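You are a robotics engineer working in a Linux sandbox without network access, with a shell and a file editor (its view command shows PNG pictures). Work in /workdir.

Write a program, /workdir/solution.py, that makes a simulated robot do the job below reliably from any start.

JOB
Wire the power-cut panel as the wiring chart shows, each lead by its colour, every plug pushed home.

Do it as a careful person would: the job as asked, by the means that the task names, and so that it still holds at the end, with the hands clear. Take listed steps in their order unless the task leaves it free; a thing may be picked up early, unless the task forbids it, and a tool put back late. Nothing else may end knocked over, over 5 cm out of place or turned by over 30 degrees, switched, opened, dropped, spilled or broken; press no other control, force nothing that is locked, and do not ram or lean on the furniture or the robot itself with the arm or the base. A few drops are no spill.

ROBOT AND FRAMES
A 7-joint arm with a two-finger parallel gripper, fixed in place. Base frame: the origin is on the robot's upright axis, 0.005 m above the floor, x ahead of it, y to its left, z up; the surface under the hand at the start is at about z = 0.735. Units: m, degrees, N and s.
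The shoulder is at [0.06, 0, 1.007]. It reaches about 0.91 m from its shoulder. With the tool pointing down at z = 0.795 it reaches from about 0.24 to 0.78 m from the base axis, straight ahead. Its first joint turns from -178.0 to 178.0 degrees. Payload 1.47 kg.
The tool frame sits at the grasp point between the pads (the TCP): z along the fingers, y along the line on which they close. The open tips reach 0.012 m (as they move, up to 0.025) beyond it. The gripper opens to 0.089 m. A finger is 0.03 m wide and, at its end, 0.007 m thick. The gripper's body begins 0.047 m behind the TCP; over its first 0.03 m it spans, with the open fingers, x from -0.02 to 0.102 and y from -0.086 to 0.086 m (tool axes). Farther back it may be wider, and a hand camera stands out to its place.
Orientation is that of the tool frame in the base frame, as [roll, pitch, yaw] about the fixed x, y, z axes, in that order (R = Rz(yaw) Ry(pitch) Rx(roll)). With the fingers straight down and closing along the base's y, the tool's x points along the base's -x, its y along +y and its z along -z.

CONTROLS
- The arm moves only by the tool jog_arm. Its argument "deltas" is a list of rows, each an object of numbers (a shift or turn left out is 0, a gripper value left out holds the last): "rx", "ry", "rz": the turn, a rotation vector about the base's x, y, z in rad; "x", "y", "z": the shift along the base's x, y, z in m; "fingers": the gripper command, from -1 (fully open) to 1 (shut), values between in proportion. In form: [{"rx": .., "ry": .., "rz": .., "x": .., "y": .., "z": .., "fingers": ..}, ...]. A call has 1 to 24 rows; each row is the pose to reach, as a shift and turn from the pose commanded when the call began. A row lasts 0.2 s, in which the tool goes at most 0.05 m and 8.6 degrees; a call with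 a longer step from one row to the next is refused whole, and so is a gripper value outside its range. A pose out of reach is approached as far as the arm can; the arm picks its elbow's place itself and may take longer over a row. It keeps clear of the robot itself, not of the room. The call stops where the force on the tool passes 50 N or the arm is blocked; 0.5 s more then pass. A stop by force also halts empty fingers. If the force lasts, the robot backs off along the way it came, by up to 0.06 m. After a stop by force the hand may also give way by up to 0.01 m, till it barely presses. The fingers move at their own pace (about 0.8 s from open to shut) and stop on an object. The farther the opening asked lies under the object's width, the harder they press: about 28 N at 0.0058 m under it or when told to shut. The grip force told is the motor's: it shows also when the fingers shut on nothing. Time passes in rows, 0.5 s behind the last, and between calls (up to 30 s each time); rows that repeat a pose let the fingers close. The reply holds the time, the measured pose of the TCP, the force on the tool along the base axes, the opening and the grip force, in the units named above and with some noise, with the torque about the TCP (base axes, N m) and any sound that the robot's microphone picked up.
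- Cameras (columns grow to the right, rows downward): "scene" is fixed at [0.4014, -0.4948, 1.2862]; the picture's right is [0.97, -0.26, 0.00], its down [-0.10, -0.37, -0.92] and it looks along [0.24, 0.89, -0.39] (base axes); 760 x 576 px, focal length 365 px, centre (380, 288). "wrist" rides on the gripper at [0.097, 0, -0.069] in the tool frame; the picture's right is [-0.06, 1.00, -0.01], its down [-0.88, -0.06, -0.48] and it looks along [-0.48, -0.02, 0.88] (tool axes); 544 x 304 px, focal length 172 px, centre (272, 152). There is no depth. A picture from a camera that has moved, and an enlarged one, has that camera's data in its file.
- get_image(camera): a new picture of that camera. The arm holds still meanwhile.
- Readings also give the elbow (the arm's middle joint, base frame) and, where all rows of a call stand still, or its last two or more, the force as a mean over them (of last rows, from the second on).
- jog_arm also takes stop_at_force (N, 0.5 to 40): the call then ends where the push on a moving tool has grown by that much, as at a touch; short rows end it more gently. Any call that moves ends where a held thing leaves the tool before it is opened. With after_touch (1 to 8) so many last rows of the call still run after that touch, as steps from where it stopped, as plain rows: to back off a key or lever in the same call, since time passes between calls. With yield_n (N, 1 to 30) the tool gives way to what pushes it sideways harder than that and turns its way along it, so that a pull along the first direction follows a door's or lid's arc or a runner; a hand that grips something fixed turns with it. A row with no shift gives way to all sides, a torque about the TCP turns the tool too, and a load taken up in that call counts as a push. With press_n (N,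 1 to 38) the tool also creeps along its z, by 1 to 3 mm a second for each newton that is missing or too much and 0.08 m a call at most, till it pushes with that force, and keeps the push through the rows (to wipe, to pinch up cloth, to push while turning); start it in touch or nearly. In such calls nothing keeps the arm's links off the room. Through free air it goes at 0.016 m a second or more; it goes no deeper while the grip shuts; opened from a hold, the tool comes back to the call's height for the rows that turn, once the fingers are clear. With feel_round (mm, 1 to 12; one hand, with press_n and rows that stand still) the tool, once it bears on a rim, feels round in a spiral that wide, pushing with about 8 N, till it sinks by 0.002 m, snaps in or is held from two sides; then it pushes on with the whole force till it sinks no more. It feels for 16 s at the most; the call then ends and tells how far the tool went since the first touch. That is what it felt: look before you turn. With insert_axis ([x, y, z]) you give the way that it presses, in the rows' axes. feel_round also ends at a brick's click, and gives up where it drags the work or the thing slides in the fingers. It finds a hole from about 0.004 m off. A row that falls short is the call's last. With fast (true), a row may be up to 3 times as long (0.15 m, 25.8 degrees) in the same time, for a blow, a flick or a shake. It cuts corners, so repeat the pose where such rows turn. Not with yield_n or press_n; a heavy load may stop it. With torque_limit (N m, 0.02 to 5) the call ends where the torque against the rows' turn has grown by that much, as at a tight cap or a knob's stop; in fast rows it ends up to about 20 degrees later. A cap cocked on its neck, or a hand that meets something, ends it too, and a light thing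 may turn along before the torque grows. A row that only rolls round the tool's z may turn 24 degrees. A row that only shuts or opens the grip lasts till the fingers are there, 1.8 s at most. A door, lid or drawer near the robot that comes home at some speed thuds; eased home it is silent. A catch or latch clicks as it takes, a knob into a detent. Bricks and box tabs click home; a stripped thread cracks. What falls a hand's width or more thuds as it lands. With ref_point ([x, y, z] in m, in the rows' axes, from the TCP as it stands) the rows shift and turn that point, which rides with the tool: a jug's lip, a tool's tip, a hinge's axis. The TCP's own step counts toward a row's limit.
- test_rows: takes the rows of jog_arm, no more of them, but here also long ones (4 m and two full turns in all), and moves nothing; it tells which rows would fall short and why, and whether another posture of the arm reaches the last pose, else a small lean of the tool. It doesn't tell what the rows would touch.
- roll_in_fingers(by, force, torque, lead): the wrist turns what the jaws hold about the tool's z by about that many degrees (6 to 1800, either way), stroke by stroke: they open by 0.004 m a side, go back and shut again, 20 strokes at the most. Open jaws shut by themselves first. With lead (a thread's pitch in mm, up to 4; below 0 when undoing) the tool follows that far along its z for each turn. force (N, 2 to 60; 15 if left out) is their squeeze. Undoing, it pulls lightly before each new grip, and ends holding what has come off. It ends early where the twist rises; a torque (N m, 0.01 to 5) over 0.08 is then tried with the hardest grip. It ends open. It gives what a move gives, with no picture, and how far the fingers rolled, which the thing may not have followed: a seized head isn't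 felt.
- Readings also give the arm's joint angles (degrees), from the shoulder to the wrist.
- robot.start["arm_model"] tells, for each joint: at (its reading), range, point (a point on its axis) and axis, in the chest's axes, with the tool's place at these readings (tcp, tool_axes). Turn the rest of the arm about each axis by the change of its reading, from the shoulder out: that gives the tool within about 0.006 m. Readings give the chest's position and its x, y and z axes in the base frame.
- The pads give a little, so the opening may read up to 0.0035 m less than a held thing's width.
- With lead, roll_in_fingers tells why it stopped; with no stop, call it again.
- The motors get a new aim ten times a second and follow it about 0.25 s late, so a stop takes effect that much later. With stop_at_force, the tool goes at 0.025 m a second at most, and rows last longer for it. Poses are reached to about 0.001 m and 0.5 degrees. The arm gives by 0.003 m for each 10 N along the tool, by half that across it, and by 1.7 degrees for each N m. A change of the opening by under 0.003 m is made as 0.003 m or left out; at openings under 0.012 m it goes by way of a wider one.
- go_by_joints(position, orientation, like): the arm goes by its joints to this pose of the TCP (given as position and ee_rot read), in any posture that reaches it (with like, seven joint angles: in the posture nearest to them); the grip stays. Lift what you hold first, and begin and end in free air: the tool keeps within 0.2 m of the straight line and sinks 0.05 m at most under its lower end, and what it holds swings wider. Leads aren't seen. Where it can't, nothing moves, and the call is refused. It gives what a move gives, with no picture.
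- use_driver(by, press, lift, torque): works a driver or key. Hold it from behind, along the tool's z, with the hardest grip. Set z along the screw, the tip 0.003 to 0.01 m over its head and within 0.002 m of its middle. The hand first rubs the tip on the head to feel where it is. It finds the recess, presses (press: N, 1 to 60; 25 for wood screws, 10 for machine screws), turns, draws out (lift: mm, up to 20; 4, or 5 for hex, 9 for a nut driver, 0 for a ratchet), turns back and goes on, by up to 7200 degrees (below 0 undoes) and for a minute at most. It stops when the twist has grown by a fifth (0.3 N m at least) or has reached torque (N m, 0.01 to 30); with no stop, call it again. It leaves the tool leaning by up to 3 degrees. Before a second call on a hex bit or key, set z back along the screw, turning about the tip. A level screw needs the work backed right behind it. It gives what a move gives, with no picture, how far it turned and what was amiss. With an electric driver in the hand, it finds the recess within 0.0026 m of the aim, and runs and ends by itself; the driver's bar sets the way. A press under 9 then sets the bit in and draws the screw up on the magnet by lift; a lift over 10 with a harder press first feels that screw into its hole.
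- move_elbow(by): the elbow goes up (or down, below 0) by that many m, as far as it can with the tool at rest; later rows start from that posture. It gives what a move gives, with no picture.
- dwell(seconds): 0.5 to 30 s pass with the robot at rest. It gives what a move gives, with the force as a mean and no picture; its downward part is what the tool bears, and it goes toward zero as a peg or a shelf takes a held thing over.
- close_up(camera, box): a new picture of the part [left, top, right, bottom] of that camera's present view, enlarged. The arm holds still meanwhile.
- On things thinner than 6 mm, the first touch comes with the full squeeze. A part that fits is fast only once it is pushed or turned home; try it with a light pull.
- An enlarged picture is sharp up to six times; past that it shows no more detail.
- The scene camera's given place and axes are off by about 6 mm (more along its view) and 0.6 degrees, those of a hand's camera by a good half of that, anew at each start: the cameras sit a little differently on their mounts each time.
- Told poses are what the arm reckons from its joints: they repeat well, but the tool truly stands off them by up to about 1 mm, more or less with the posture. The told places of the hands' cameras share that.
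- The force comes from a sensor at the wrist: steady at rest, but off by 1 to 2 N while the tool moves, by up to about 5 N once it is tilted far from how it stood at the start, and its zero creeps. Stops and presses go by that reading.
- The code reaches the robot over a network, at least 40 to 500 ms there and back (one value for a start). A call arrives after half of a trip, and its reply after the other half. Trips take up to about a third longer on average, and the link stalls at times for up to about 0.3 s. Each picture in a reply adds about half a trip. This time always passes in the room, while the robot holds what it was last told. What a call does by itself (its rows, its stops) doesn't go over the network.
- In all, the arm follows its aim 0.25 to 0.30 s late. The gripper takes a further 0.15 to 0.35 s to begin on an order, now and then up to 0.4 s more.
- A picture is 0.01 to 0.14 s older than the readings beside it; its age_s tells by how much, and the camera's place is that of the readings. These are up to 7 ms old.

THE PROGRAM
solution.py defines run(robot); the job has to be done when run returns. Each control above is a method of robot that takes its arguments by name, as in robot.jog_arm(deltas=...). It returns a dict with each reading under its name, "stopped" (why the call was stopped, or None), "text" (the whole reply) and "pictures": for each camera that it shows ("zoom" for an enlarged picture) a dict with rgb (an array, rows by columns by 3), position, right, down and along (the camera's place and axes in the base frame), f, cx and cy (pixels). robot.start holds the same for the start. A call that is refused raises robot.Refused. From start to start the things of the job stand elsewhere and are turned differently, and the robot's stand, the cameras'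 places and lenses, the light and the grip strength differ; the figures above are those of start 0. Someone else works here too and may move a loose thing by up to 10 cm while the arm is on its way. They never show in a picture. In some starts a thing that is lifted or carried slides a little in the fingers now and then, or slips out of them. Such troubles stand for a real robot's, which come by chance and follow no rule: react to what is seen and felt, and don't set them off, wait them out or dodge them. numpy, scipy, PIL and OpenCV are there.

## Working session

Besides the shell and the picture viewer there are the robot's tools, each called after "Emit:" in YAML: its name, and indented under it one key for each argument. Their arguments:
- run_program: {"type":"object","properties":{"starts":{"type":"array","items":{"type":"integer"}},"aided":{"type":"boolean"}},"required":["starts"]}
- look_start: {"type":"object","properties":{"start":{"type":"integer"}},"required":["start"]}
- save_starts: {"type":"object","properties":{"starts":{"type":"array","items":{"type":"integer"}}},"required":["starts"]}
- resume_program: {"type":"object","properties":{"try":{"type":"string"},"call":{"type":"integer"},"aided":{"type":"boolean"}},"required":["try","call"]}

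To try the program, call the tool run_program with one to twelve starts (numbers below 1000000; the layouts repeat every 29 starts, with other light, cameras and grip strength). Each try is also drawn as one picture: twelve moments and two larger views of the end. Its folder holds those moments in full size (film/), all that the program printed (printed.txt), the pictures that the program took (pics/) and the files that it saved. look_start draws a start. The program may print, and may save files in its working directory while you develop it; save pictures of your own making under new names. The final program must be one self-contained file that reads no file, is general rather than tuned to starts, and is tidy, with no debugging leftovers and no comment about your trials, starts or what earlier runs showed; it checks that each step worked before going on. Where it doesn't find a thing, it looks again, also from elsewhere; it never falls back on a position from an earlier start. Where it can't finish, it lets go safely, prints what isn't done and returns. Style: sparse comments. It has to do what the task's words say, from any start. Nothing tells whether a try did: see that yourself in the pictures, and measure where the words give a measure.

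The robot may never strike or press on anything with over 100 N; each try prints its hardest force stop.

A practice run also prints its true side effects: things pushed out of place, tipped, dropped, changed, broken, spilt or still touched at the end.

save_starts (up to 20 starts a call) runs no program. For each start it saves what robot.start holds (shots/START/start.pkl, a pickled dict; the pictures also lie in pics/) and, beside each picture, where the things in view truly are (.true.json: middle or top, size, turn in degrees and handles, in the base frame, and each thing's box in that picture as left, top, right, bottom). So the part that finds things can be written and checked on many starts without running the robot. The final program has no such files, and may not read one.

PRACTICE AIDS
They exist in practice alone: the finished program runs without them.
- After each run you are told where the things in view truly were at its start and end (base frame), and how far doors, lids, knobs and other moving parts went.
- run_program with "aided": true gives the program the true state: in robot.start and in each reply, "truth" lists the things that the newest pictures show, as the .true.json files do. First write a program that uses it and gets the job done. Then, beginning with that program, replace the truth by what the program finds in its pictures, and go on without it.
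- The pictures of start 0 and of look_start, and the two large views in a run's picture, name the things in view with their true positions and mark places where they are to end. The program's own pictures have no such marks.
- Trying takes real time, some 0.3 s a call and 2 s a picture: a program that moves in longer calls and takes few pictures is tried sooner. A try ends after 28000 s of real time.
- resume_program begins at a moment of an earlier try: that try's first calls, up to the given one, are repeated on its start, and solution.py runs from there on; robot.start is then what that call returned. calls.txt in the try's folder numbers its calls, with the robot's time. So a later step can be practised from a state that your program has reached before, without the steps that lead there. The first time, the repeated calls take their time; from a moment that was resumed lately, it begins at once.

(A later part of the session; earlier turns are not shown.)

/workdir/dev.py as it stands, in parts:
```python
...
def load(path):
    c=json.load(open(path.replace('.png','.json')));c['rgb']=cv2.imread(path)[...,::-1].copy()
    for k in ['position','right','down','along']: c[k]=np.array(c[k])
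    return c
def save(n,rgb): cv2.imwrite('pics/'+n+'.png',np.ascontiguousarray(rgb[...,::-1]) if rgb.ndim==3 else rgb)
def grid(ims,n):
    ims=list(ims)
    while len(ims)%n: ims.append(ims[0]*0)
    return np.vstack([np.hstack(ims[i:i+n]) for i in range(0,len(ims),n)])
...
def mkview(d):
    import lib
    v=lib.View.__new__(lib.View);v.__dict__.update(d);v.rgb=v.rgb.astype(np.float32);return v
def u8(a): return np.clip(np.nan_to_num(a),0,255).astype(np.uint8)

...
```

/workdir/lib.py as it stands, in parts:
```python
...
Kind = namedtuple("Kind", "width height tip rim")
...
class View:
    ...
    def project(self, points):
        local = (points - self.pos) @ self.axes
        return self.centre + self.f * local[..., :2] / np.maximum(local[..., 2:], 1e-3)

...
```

```bash
cd /workdir; cut -c1-220 runs/014_start0/log.txt | head -150
```

```text
--- survey 0 t=57 elbow 1.16 red12(30,-175,202;0.84) red12(506,-192,26;0.82) black12(56,-27,146;0.59) black12(360,-27,20;0.86) yellow15(-19,-109,197;0.76) yellow15(276,-93,9;0.84) blue15(177,-148,187;0.86) blue15(796,-14
      ! stopped in row 16: the force on the tool changed by as much as was asked; the commanded pose now lies on the r [] [ 329.2 -164.7   26. ] [-0.1 -0.1  0.3]
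table [ 86.9 667.7 735.2] [-4.1 -4.   2.6  0.2 -1.8 -2.7] shoulder [ 332.7 -579.5  271.9]
choose white12(700,-43,16;0.72) phone POWER {'terminal POWER': 2.6, 'battery 9 V': 4.8, 'router POWER': 3.8, 'battery 12 V': 0.6, 'terminal LAN': 3.6, 'router WAN': 2.5, 'router LAN 2': 5.2, 'phone LAN': 3.2, 'battery US
  take [687.1 -48.5  30.4] [15.8 32.   0. ] True off [-0.1 -0.4  0.8] o 12.0 [ 0.   0.1 -0.2]
  held None (array([-0.7, -1.2,  1.6]), (90, 88, [0.789, 0.803])) o 12.0
    push [-0.1  3.8 -0.3] [-1.2 -4.3  0.9] False [90.2 31.8  0.3] o 12.0
    push [ 0.   4.4 -0.1] [-1.5 -7.2  1.2] False [90.1 31.6  0.3] o 12.0
    push [ 0.1  6.  -0.2] [-1.4 -9.6  2.3] False [90.1 31.4  0.4] o 12.0
    push [ 0.3  6.8 -0. ] [ -2.4 -13.3   3.8] False [90.2 31.2  0.5] o 12.0
    push [ 0.2  9.9 -0. ] [ -1.9 -12.    2.8] True [90.1 31.3  0.4] o 12.0
    push [ 0.3  9.7 -0.4] [-1.7 -2.1  0.2] False [90.2 31.9  0.4] o 12.0
wire phone POWER True
--- survey 1 t=116 elbow 1.16 red12(30,-174,201;0.84) red12(506,-192,25;0.82) black12(56,-26,146;0.63) black12(360,-27,20;0.87) yellow15(-19,-109,196;0.76) yellow15(276,-92,9;0.84) blue15(177,-148,185;0.85) blue15(796,-1
choose green12(470,-11,165;0.79) battery LIGHT {'terminal POWER': 2.6, 'battery 9 V': 4.8, 'router POWER': 3.7, 'battery 12 V': 0.6, 'terminal LAN': 3.6, 'router WAN': 2.5, 'router LAN 2': 5.2, 'phone LAN': 1.2, 'battery
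  place (array([567.1, -84.1,  29.6]), (np.float64(156.0), 28, 0.0, 0.013))
  take [527.1 -30.1  29.6] [156.  28.   0.] True off [-0.3 -0.2 -0.3] o 2.8 [-0.6  0.   0.7]
move_clear green12(470,-10,165;0.82) True
wire battery LIGHT True
--- survey 2 t=157 elbow 1.16 red12(30,-175,202;0.82) red12(506,-192,26;0.80) black12(56,-26,146;0.61) black12(360,-27,20;0.87) yellow15(-19,-109,196;0.77) yellow15(276,-93,9;0.84) blue15(177,-149,186;0.84) blue15(796,-1
choose green12(512,-60,158;0.81) battery LIGHT {'terminal POWER': 2.6, 'battery 9 V': 4.8, 'router POWER': 3.8, 'battery 12 V': 0.6, 'terminal LAN': 3.6, 'router WAN': 2.5, 'router LAN 2': 5.2, 'phone LAN': 1.2, 'battery
  take [516.6 -62.8  28.1] [158.2   8.    0. ] True off [-0.5  0.4  0.4] o 12.0 [-0.1  0.   0.3]
  held None None o 12.0
    push [-0.1  3.2  0. ] [-0.5 -5.3  1.7] False [89.9  7.7  0.1] o 12.0
    push [-0.2  4.3 -0.1] [-0.7 -7.3  1.3] False [89.9  7.5  0.1] o 12.0
    push [-0.3  5.4  0. ] [ -0.4 -11.2   2.8] False [89.9  7.3  0. ] o 12.0
    push [-0.2  8.5 -0.2] [ -1.  -10.6   2.3] True [90.   7.3  0.1] o 12.0
    push [-0.2  8.4 -0.5] [-0.1 -0.6 -0.2] False [89.9  7.9  0.1] o 12.0
wire battery LIGHT True
--- survey 3 t=204 elbow 1.15 red12(30,-175,202;0.83) red12(506,-192,25;0.81) black12(56,-27,146;0.60) black12(360,-27,20;0.87) yellow15(-19,-109,197;0.76) yellow15(276,-93,9;0.85) blue15(176,-149,186;0.85) blue15(796,-1
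choose white17(460,-101,105;0.86) battery USB {'terminal POWER': 2.6, 'battery 9 V': 4.8, 'router POWER': 3.7, 'battery 12 V': 0.6, 'terminal LAN': 3.6, 'router WAN': 2.5, 'router LAN 2': 5.2, 'phone LAN': 1.2, 'battery 
  take [ 461.4 -107.6   30.8] [105.   8.   0.] True off [0.  0.8 0.1] o 16.8 [-0.2 -0.3  0.2]
  held None (array([-1. ,  0.4,  0.9]), (90, 86, [0.788, 0.801])) o 16.8
    push [-0.2  2.3  0.7] [-0.7 -8.6  3.1] False [89.8  7.5 -0.2] o 16.8
    push [-0.4  4.   0.7] [ -0. -11.   4.] False [89.7  7.3 -0.3] o 16.8
    push [-0.4  4.6  0.8] [  0.3 -15.3   4.5] False [89.7  7.  -0.3] o 16.8
    push [-0.4  7.3  0.6] [ -0.3 -16.3   3.9] True [89.7  7.1 -0.2] o 16.8
    push [-0.4  7.   0.2] [ 0.1 -0.7 -1.5] False [89.7  7.9 -0.3] o 16.8
wire battery USB True
--- survey 4 t=248 elbow 1.15 red12(30,-175,202;0.82) red12(506,-192,24;0.78) black12(56,-27,146;0.61) black12(360,-27,20;0.87) yellow15(-19,-109,196;0.76) yellow15(276,-93,9;0.85) blue15(176,-148,185;0.84) blue15(796,-1
choose blue15(796,-147,-34;0.88) phone LAN {'terminal POWER': 2.6, 'battery 9 V': 4.8, 'router POWER': 3.8, 'battery 12 V': 0.6, 'terminal LAN': 3.6, 'router WAN': 2.5, 'router LAN 2': 4.6, 'phone LAN': 0.6}
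  take [ 790.5 -142.7   28.1] [-34.5   8.    0. ] True off [ 0.3 -0.2  0.3] o 14.8 [0.2 0.2 0.2]
  held None (array([ 0.3, -0.2,  0.5]), (90, 91, [0.792, 0.805])) o 15.2
    push [-0.3  3.6 -0.4] [-0.7 -3.9 -0.1] False [89.9  7.5  0.2] o 15.2
    push [-0.2  6.1 -0.5] [-0.6 -3.9 -0.4] False [89.9  7.5  0.2] o 15.2
    push [-0.4  7.7 -0.4] [-1.7 -8.1  1.9] False [89.9  7.4  0.2] o 15.2
    push [-0.2  8.6 -0.3] [ -1.4 -10.5   1.6] False [89.9  7.2  0.2] o 15.2
    push [-0.2  8.7 -0.1] [ -2.  -15.8   3. ] False [89.9  6.9  0.2] o 14.8
    push [-0.2 12.9 -0.3] [ -2.1 -14.6   2.3] True [90.   7.2  0. ] o 14.8
    push [-0.2 13.3 -0.6] [ 0.3 -0.7 -0.6] False [90.   7.9 -0. ] o 14.8
wire phone LAN True
--- survey 5 t=304 elbow 1.14 red12(30,-175,202;0.84) red12(509,-196,21;0.75) black12(56,-26,146;0.62) black12(360,-27,20;0.88) yellow15(-19,-109,196;0.77) yellow15(276,-93,9;0.84) blue15(168,-149,183;0.82)
choose black12(360,-27,20;0.88) battery 12 V {'terminal POWER': 2.6, 'battery 9 V': 4.8, 'router POWER': 3.7, 'battery 12 V': 0.6, 'terminal LAN': 3.6, 'router WAN': 2.5, 'router LAN 2': 5.5}
  place (array([357.4, -94.7,  29.1]), (np.float64(21.0), 0, 14, 0.018000000000000002))
  take [357.4 -33.2  29.1] [21.  0. 14.] True off [0.3 0.3 0.1] o 13.2 [-0.4 -0.1  0.4]
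move_clear black12(358,-26,21;0.72) True
wire battery 12 V True
--- survey 6 t=340 elbow 1.14 red12(30,-175,202;0.83) red12(510,-195,22;0.78) black12(54,-26,154;0.68) black12(361,-88,12;0.84) yellow15(-19,-109,197;0.76) yellow15(276,-93,10;0.86) blue15(167,-150,182;0.82)
choose black12(361,-88,12;0.84) battery 12 V {'terminal POWER': 2.6, 'battery 9 V': 1.8, 'router POWER': 3.6, 'battery 12 V': 0.6, 'terminal LAN': 3.6, 'router WAN': 2.5, 'router LAN 2': 5.5}
  take [354.5 -89.   28.1] [11.2  8.   0. ] True off [0.8 0.1 0.3] o 12.0 [-0.3 -0.1  0.2]
  held None (array([-0.4,  0. , -0.1]), (89, 90, [0.791, 0.803])) o 12.0
    push [-0.6  2.7 -0.2] [ 0.4 -7.   2. ] False [90.4  7.6 -0. ] o 12.0
    push [-0.3  4.1 -0.1] [  0.2 -10.3   3.1] False [90.4  7.4  0. ] o 12.0
    push [-0.6  5.1 -0.2] [  0.7 -14.2   2.8] False [90.   7.3 -0.3] o 12.0
    push [-0.4  7.9 -0.1] [  0.  -14.4   2.4] False [90.1  7.3 -0.2] o 12.0
    push [-0.5  9.4 -0.1] [  0.5 -14.2   2. ] True [90.   7.2 -0.2] o 12.0
    push [-0.6  9.1 -0.5] [-0.2 -1.4 -0.3] False [89.9  8.1 -0.2] o 12.0
wire battery 12 V True
--- survey 7 t=389 elbow 1.14 red12(30,-175,202;0.84) red12(509,-195,22;0.74) black12(129,-62,151;0.73) yellow15(-20,-109,196;0.77) yellow15(276,-92,10;0.85) blue15(168,-149,184;0.85)
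choose yellow15(-20,-109,196;0.77) terminal LAN {'terminal POWER': 2.6, 'battery 9 V': 1.8, 'router POWER': 2.9, 'terminal LAN': 0.0, 'router WAN': 6.1, 'router LAN 2': 5.2}
  take [ -12.4 -107.3   28.1] [195.8   8.    0. ] True off [ 0.5 -0.5  0.1] o 15.2 [ 0.  -0.3  0.2]
  held None (array([-0.1,  0.7, -0.1]), (90, 90, [0.792, 0.805])) o 15.2
    push [-0.6  2.9 -0.2] [ 1.5 -4.2  1.9] False [90.   7.4 -0.2] o 15.2
    push [-0.5  5.7 -0.2] [ 0.5 -4.5  1.3] False [90.   7.4 -0.2] o 15.2
    push [-0.5  6.8 -0.2] [ 1.  -7.3  2.2] False [90.   7.2 -0.2] o 15.2
    push [-0.5  6.9  0. ] [  1.7 -10.7   2.1] False [90.1  7.  -0.2] o 15.2
    push [-0.7  9.6  0. ] [  1.5 -11.5   2. ] False [90.2  7.  -0.2] o 15.2
    push [-0.7 10.   0.2] [  3.3 -15.9   3.5] False [90.2  6.7 -0.3] o 14.8
    push [-0.5 12.8  0.1] [  3.2 -16.7   3.4] True [90.2  6.8 -0.3] o 14.8
    push [-0.6 12.5 -0.3] [-0.3 -0.8  0.1] False [90.   7.6 -0.1] o 14.8
wire terminal LAN True
--- survey 8 t=443 elbow 1.19 red12(30,-175,202;0.83) red12(509,-195,22;0.77) black12(142,-71,146;0.85) yellow15(255,-87,39;0.84) blue15(168,-149,182;0.81)
choose red12(30,-175,202;0.83) terminal POWER {'terminal POWER': 0.6, 'battery 9 V': 1.8, 'router POWER': 0.6, 'router WAN': 3.6, 'router LAN 2': 5.2}
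  take [  37.2 -172.7   28.1] [201.   8.   0.] True off [-0.   1.   0.6] o 12.0 [-0.1 -0.   0.3]
  held None (array([-0.2, -0. , -0.9]), (90, 90, [0.791, 0.803])) o 12.0
    push [-0.6  3.   0.3] [ 1.2 -4.6  1.5] False [90.1  7.4 -0.2] o 12.0
    push [-0.7  4.4  0.4] [ 1.9 -7.4  2.4] False [90.1  7.3 -0.3] o 12.0
    push [-0.7  5.3  0.4] [  3.8 -10.4   3.8] False [90.1  7.1 -0.4] o 12.0
    push [-0.7  7.3  0.5] [  2.9 -11.    2.2] False [90.2  7.  -0.3] o 12.0
    push [-0.7  9.1  0.5] [  2.3 -11.7   2.4] True [90.2  6.9 -0.3] o 12.0
    push [-0.7  8.8  0.2] [ 1.2 -3.   1.4] False [90.   7.5 -0.2] o 12.0
wire terminal POWER True
--- survey 9 t=496 elbow 1.25 red12(460,-204,-8;0.74) black12(143,-72,147;0.85) yellow15(256,-88,47;0.87) blue15(140,-201,185;0.77)
choose black12(143,-72,147;0.85) router POWER {'battery 9 V': 0.9, 'router POWER': 0.6, 'router WAN': 3.6, 'router LAN 2': 5.2}
  take [147.6 -74.9  28.1] [147.   8.   0.] True off [ 0.3 -0.5  0.1] o 12.0 [-0.2 -0.2  0.3]
  held None (array([-1.3, -0.6, -0.6]), (90, 89, [0.791, 0.804])) o 12.0
    push [ 0.1  3.6 -0.1] [-0.2 -3.4  1.1] False [90.   8.1 -0. ] o 12.0
    push [0.3 5.2 0.2] [-0.3 -7.   3. ] False [90.   7.7  0.1] o 12.0
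    push [0.3 6.1 0.3] [ 0.1 -9.   2.5] False [90.   7.5  0. ] o 12.0
    push [0.2 9.  0.3] [ 0.  -9.9  2.8] False [90.1  7.4  0. ] o 12.0
    push [ 0.1 10.7  0.2] [ -0.3 -10.8   3.5] True [90.   7.4  0.1] o 12.0
    push [ 0.1 10.5  0. ] [-0.1 -0.9  0. ] False [90.   8.   0.1] o 12.0
wire router POWER True
      ! stopped in row 14: the arm was blocked (arm near the robot's body); the commanded pose is now the measured one [] [ -46.7 -104.2  227.9] [-1.6 -0.9 -0.9]
--- survey 10 t=545 elbow 1.25 red12(460,-205,-8;0.75) yellow15(256,-89,47;0.73) blue15(140,-202,187;0.77)
choose yellow15(256,-89,47;0.73) router WAN {'battery 9 V': 0.6, 'router WAN': 0.0, 'router LAN 2': 3.2}
      ! stopped in row 12: the force on the tool changed by as much as was asked; the commanded pose now lies on the r [] [250.5 -92.7  34.7] [-1.2 -0.3  2.8]
  take [251.8 -93.3  30.8] [48.8  8.   0. ] False off [-1.4  0.6  3.9] o 22.0 [-1.2 -0.3  2.8]
wire router WAN False
--- survey 11 t=573 elbow 1.25 red12(460,-205,-9;0.75) yellow15(252,-86,54;0.81) blue15(140,-202,187;0.76)
choose yellow15(252,-86,54;0.81) router WAN {'battery 9 V': 0.6, 'router WAN': 0.0, 'router LAN 2': 3.2}
  take [249.  -90.6  30.8] [54.  8.  0.] True off [ 0.1 -0.1  0.6] o 15.2 [-0.6 -0.3  1.2]
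      ! stopped in row 4: the held thing left the tool; the commanded pose is now the measured one ['heard: thud'] [249.  -90.1  85.5] [-0.6  0.1  0. ]
  held None (array([-81.8,  33.1, -26.7]), (90, 90, [0.762, 0.776])) o 0.0
    push [-0.6  3.9 -0. ] [-0.  -0.1  0.2] False [89.9  8.  -0.2] o 0.0
    push [-0.2  6.9  0.3] [-0.1 -0.1 -0.1] False [89.9  8.  -0.2] o 0.0
    push [-0.1  9.2  0.3] [ 0.  -0.   0.1] False [89.9  8.  -0.2] o 0.0
    push [ 0.3 11.7  0.4] [-0.2 -0.1 -0. ] False [89.9  8.  -0.2] o 0.0
    push [-0.1 14.4  0.3] [ 0.1 -0.2  0.2] False [89.9  8.  -0.2] o 0.0
    push [-0.5 14.7  0.4] [ 1.2 -4.6  2.1] False [89.9  7.7 -0.3] o 0.0
    push [-0.2 15.1  0.7] [ 1.8 -9.4  4.3] False [89.9  7.4 -0.3] o 0.0
    push [-0.3 15.2  0.7] [  3.  -16.8   7.4] False [90.   7.2 -0.2] o 0.0
    push [-0.2 15.4  0.8] [  3.6 -20.9   7.8] False [90.   6.7 -0.2] o 0.0
    push [-0.2 15.5  1. ] [  2.7 -24.8   8.2] False [90.3  6.4 -0.1] o 0.0
    push [-0.2 15.8  1.1] [  2.4 -27.8   7.1] False [90.3  6.  -0.1] o 0.0
    push [-0.1 15.8  1.3] [  2.6 -31.7   7.6] False [90.3  5.6 -0.2] o 0.0
    push [-0.1 16.   1.4] [  3.5 -38.    9. ] False [90.3  5.1 -0.2] o 0.0
    push [-0.2 16.1  1.5] [  3.6 -42.1   9.6] False [90.3  4.7 -0.2] o 0.0
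    push [0.7 4.7 1.2] [ 0.2  0.  -0.1] False [90.1  8.1  0.1] o 0.0
    push [0.8 7.3 1.6] [ 0.1 -0.1 -0.1] False [90.1  8.1  0.1] o 0.0
    push [1.1 9.7 1.7] [ 0.2  0.  -0.1] False [90.1  8.1  0.1] o 0.0
    push [ 1.1 12.2  1.5] [ 0.2  0.  -0.1] False [90.   8.1  0.1] o 0.0
    push [ 0.4 14.3  1.5] [ 0.1 -0.1  0.1] False [90.1  8.1  0.1] o 0.0
    push [ 0.4 14.8  1.5] [ 0.3 -4.5  2.1] False [90.1  7.5 -0. ] o 0.0
    push [ 0.4 14.9  1.7] [  1.4 -11.1   5. ] False [90.1  7.1  0. ] o 0.0
    push [ 0.4 15.1  1.8] [  1.9 -15.8   5.4] False [90.2  6.8  0. ] o 0.0
    push [ 0.4 15.3  1.9] [  2.  -19.3   5.7] False [90.2  6.4 -0.1] o 0.0
    push [ 0.4 15.4  2. ] [  2.4 -24.5   8. ] False [90.3  6.1 -0.1] o 0.0
    push [ 0.3 15.5  2.1] [  2.5 -28.4   8.5] False [90.3  5.7 -0.1] o 0.0
    push [ 0.2 16.   2.3] [  3.1 -33.8   8.3] False [90.4  5.2 -0.1] o 0.0
    push [ 0.2 16.1  2.4] [  3.2 -37.8   9. ] False [90.2  4.8 -0.2] o 0.0
    push [ 0.2 16.2  2.5] [  3.3 -41.2   9.2] False [90.3  4.4 -0.2] o 0.0
    push [-0.3  4.9 -2.1] [ 0.1 -0.1  0.1] False [89.8  8.2 -0.1] o 0.0
    push [-0.4  8.  -2.3] [ 0.1 -0.1  0.1] False [89.8  8.1 -0.1] o 0.0
    push [-0.2 10.8 -2. ] [ 0.1 -0.1  0. ] False [89.8  8.2 -0.1] o 0.0
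    push [-0.9 12.8 -2. ] [ 0. -0.  0.] False [89.8  8.1 -0.1] o 0.0
    push [-0.6 14.9 -1.7] [ 0.5 -1.4  0.5] False [89.8  8.1 -0.1] o 0.0
    push [-0.2 15.1 -2.3] [ 1.4 -7.2  2.6] False [89.9  7.8 -0.1] o 0.0
    push [-0.3 15.2 -2.3] [  1.8 -12.1   5. ] False [89.8  7.5 -0.2] o 0.0
    push [-0.3 15.3 -2.2] [  2.9 -16.1   5.6] False [89.8  7.2 -0.2] o 0.0
```

View /workdir/runs/014_start0/maps1.png

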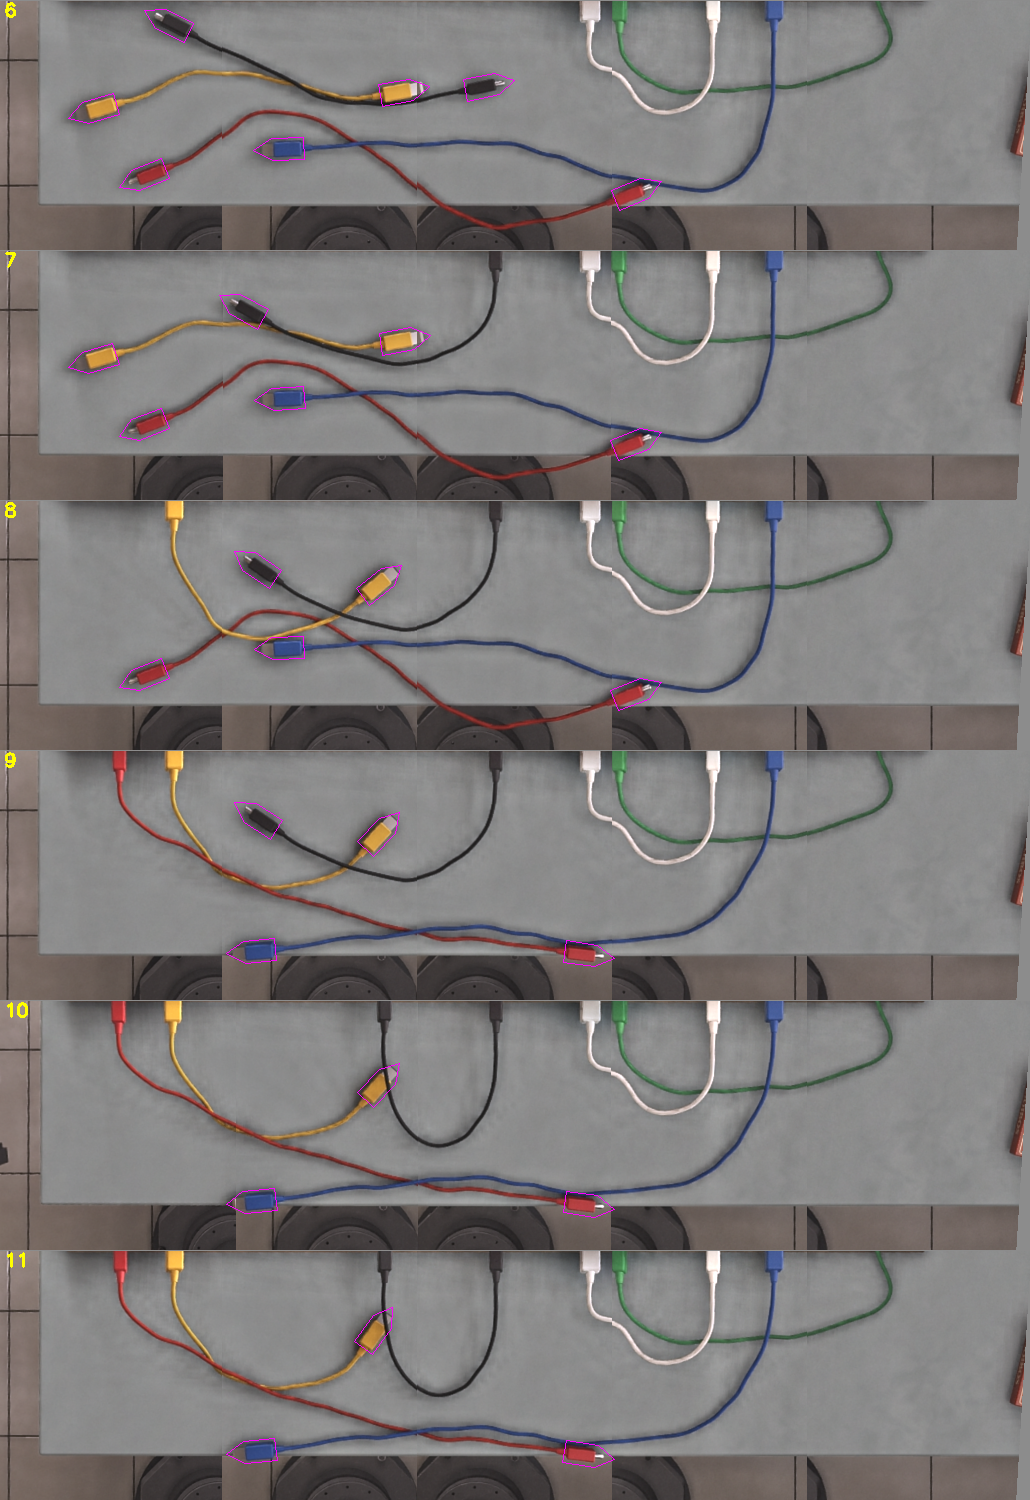

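View /workdir/runs/014_start1/film.png

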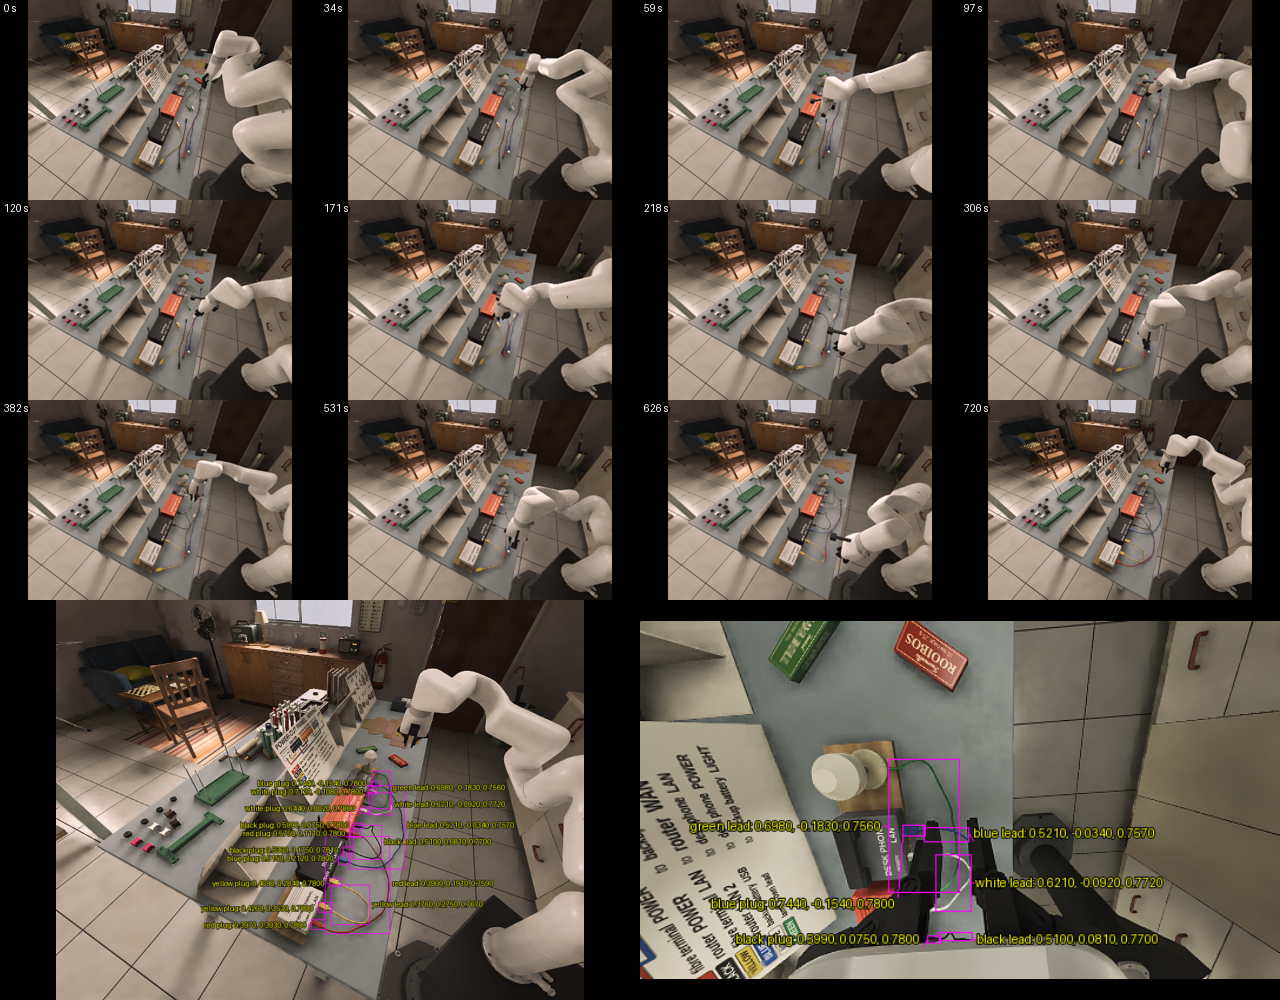

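```bash
cd /workdir && grep -v push runs/014_start1/log.txt | grep -v "^---\|^wire" | cut -c1-150 | sed 's/{.*//' | head -70; cat > t10.py <<'EOF'
import dev,pickle,numpy as np,glob,cv2,time,sys
from lib import *
ims=[]
for f in sorted(glob.glob('runs/014*/data.pkl')):
    for h in pickle.load(open(f,'rb'))['held']:
        v=dev.mkview(h['view']);im=dev.u8(v.rgb).copy();k=Kind(*h['kind'])
        for a in (-1,1):
            for b,c in ((-1,1),(1,1),(1,-1)):
                p=v.project(h['c']+[a*k.width/2,b*0.014,c*k.height/2]);cv2.circle(im,tuple(int(round(x)) for x in p),2,(255,0,255),-1)
        ims.append(im[:,182:362])
dev.save('m1',dev.grid(ims,8))
EOF
python t10.py
```

```text
      ! stopped in row 13: the force on the tool changed by as much as was asked; the commanded pose now lies on the r [] [329.2 -58.7  27.8] [-0.3 -0
table [409.1 401.4 745.9] [ 2.2 -4.5 -9.7  0.4 -3.9 -4.4] shoulder [ 154.2 -509.2  261.3]
choose white12(764,-103,-8;0.82) phone POWER 
  take [ 751.7 -102.1   33. ] [-9.8 26.   0. ] True off [ 0.   0.  -0.3] o 11.9 [-0.1  0.   0.3]
  held None (array([0.6, 0. , 0.1]), (90, 90, [0.799, 0.811])) o 11.9
choose black12(353,-86,8;0.83) battery 12 V 
  take [347.7 -87.2  28.1] [8.2 8.  0. ] True off [-0.4  0.3  0.4] o 11.9 [-0.1 -0.1  0.3]
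  held None (array([ 0.6,  1.3, -0.3]), (90, 90, [0.802, 0.815])) o 11.9
choose yellow15(287,-43,37;0.85) router WAN 
  take [282.  -48.6  30.8] [37.5  8.   0. ] True off [-0.4  0.5  0.5] o 15.3 [-0.1 -0.2  0.5]
  held None (array([0.1, 1.8, 0.2]), (90, 90, [0.799, 0.813])) o 15.0
choose black12(130,-123,14;0.49) router POWER 
  place (array([ 93.6, -92.2,  30.1]), (np.float64(197.25), 28, 0, 0.018000000000000002))
      ! stopped in row 12: the force on the tool changed by as much as was asked; the commanded pose now lies on the r [] [ 143.1 -120.8   32.8] [-0.1
  take [ 143.6 -120.9   30.1] [197.2  28.    0. ] True off [-0.2  0.3  4. ] o 11.6 [ 0.5 -1.1  2.8]
      ! stopped in row 3: the held thing left the tool; the commanded pose is now the measured one [] [ 143.6 -120.8   57. ] [ 0.  -0.4  0. ]
move_clear black12(131,-125,17;0.46) True
choose black12(127,-128,178;0.66) router POWER 
  place (array([364. , -72. ,  25.5]), (np.float64(36.0), 0, 0.0, 0.013))
  take [ 334.  -105.    25.5] [36.  0.  0.] True off [0.2 0.1 0.9] o 2.7 [-0.1 -0.4  0.3]
move_clear black12(125,-129,178;0.59) True
choose black12(149,-121,184;0.75) router POWER 
  take [ 155.8 -120.8   30.8] [184.5   8.    0. ] True off [0.1 0.3 1. ] o 11.9 [-0.2 -0.1  0.3]
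  held None (array([ 1.1, -1.2,  0.9]), (-14, 89, [0.8, 0.812])) o 11.9
choose green12(473,-86,237;0.87) battery LIGHT 
  place (array([536.6, -79.7,  25.5]), (np.float64(12.0), 0, 0.0, 0.013))
  take [494.  -56.   25.5] [42.  0.  0.] True off [0.6 0.  0.6] o 6.1 [ 0.  -0.1  0.7]
move_clear green12(473,-87,236;0.88) True
choose green12(492,-88,187;0.86) battery LIGHT 
  take [498.3 -87.8  28.1] [188.2   8.    0. ] True off [-0.6 -0.4  0.6] o 11.9 [-0.2 -0.4  0.4]
  held None None o 11.9
choose white17(422,-133,180;0.91) battery USB 
  take [ 428.3 -133.    30.8] [180.   8.   0.] True off [ 0.5  0.1 -0. ] o 16.7 [-0.2 -0.4  0.3]
  held None (array([ 1.4,  0.1, -0. ]), (90, 90, [0.799, 0.809])) o 17.3
choose blue15(783,-127,2;0.83) phone LAN 
  take [ 778.2 -128.    28.1] [2.2 8.  0. ] True off [-0.1 -0.3  0.5] o 15.0 [-0.3 -0.1  2.3]
  held None (array([ 1. , -0.3,  0.7]), (90, 90, [0.802, 0.815])) o 15.3
choose blue15(154,-155,180;0.86) router LAN 2 
  take [ 161.3 -156.    30.8] [180.   8.   0.] True off [ 0.4 -0.   0.6] o 15.0 [-0.3 -0.6  0.4]
  held None (array([ 0.2, -0.3,  0. ]), (90, 90, [0.8, 0.813])) o 15.3
choose yellow15(-29,-30,126;0.77) terminal LAN 
  take [-24.7 -36.8  30.8] [126.8   8.    0. ] True off [ 0.6  0.2 -0.2] o 15.3 [-0.3 -0.5  0.5]
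  held None (array([1.1, 1.5, 0.4]), (90, 90, [0.8, 0.813])) o 15.3
choose red12(106,-143,190;0.60) terminal POWER 
  take [ 112.5 -142.5   30.8] [191.2   8.    0. ] True off [-0.   0.6  0.1] o 11.9 [-0.4 -0.8  0.6]
  held None (array([ 0.9, -0.3, -0. ]), (90, 90, [0.8, 0.812])) o 11.9
choose red12(464,-186,-13;0.86) battery 9 V 
  take [ 458.3 -184.7   30.8] [-12.   8.   0.] True off [ 0.2  0.5 -0. ] o 11.9 [-0.8 -0.7  0.4]
  held None (array([ 1.3, -0.3,  0.9]), (90, 89, [0.8, 0.813])) o 11.9
```

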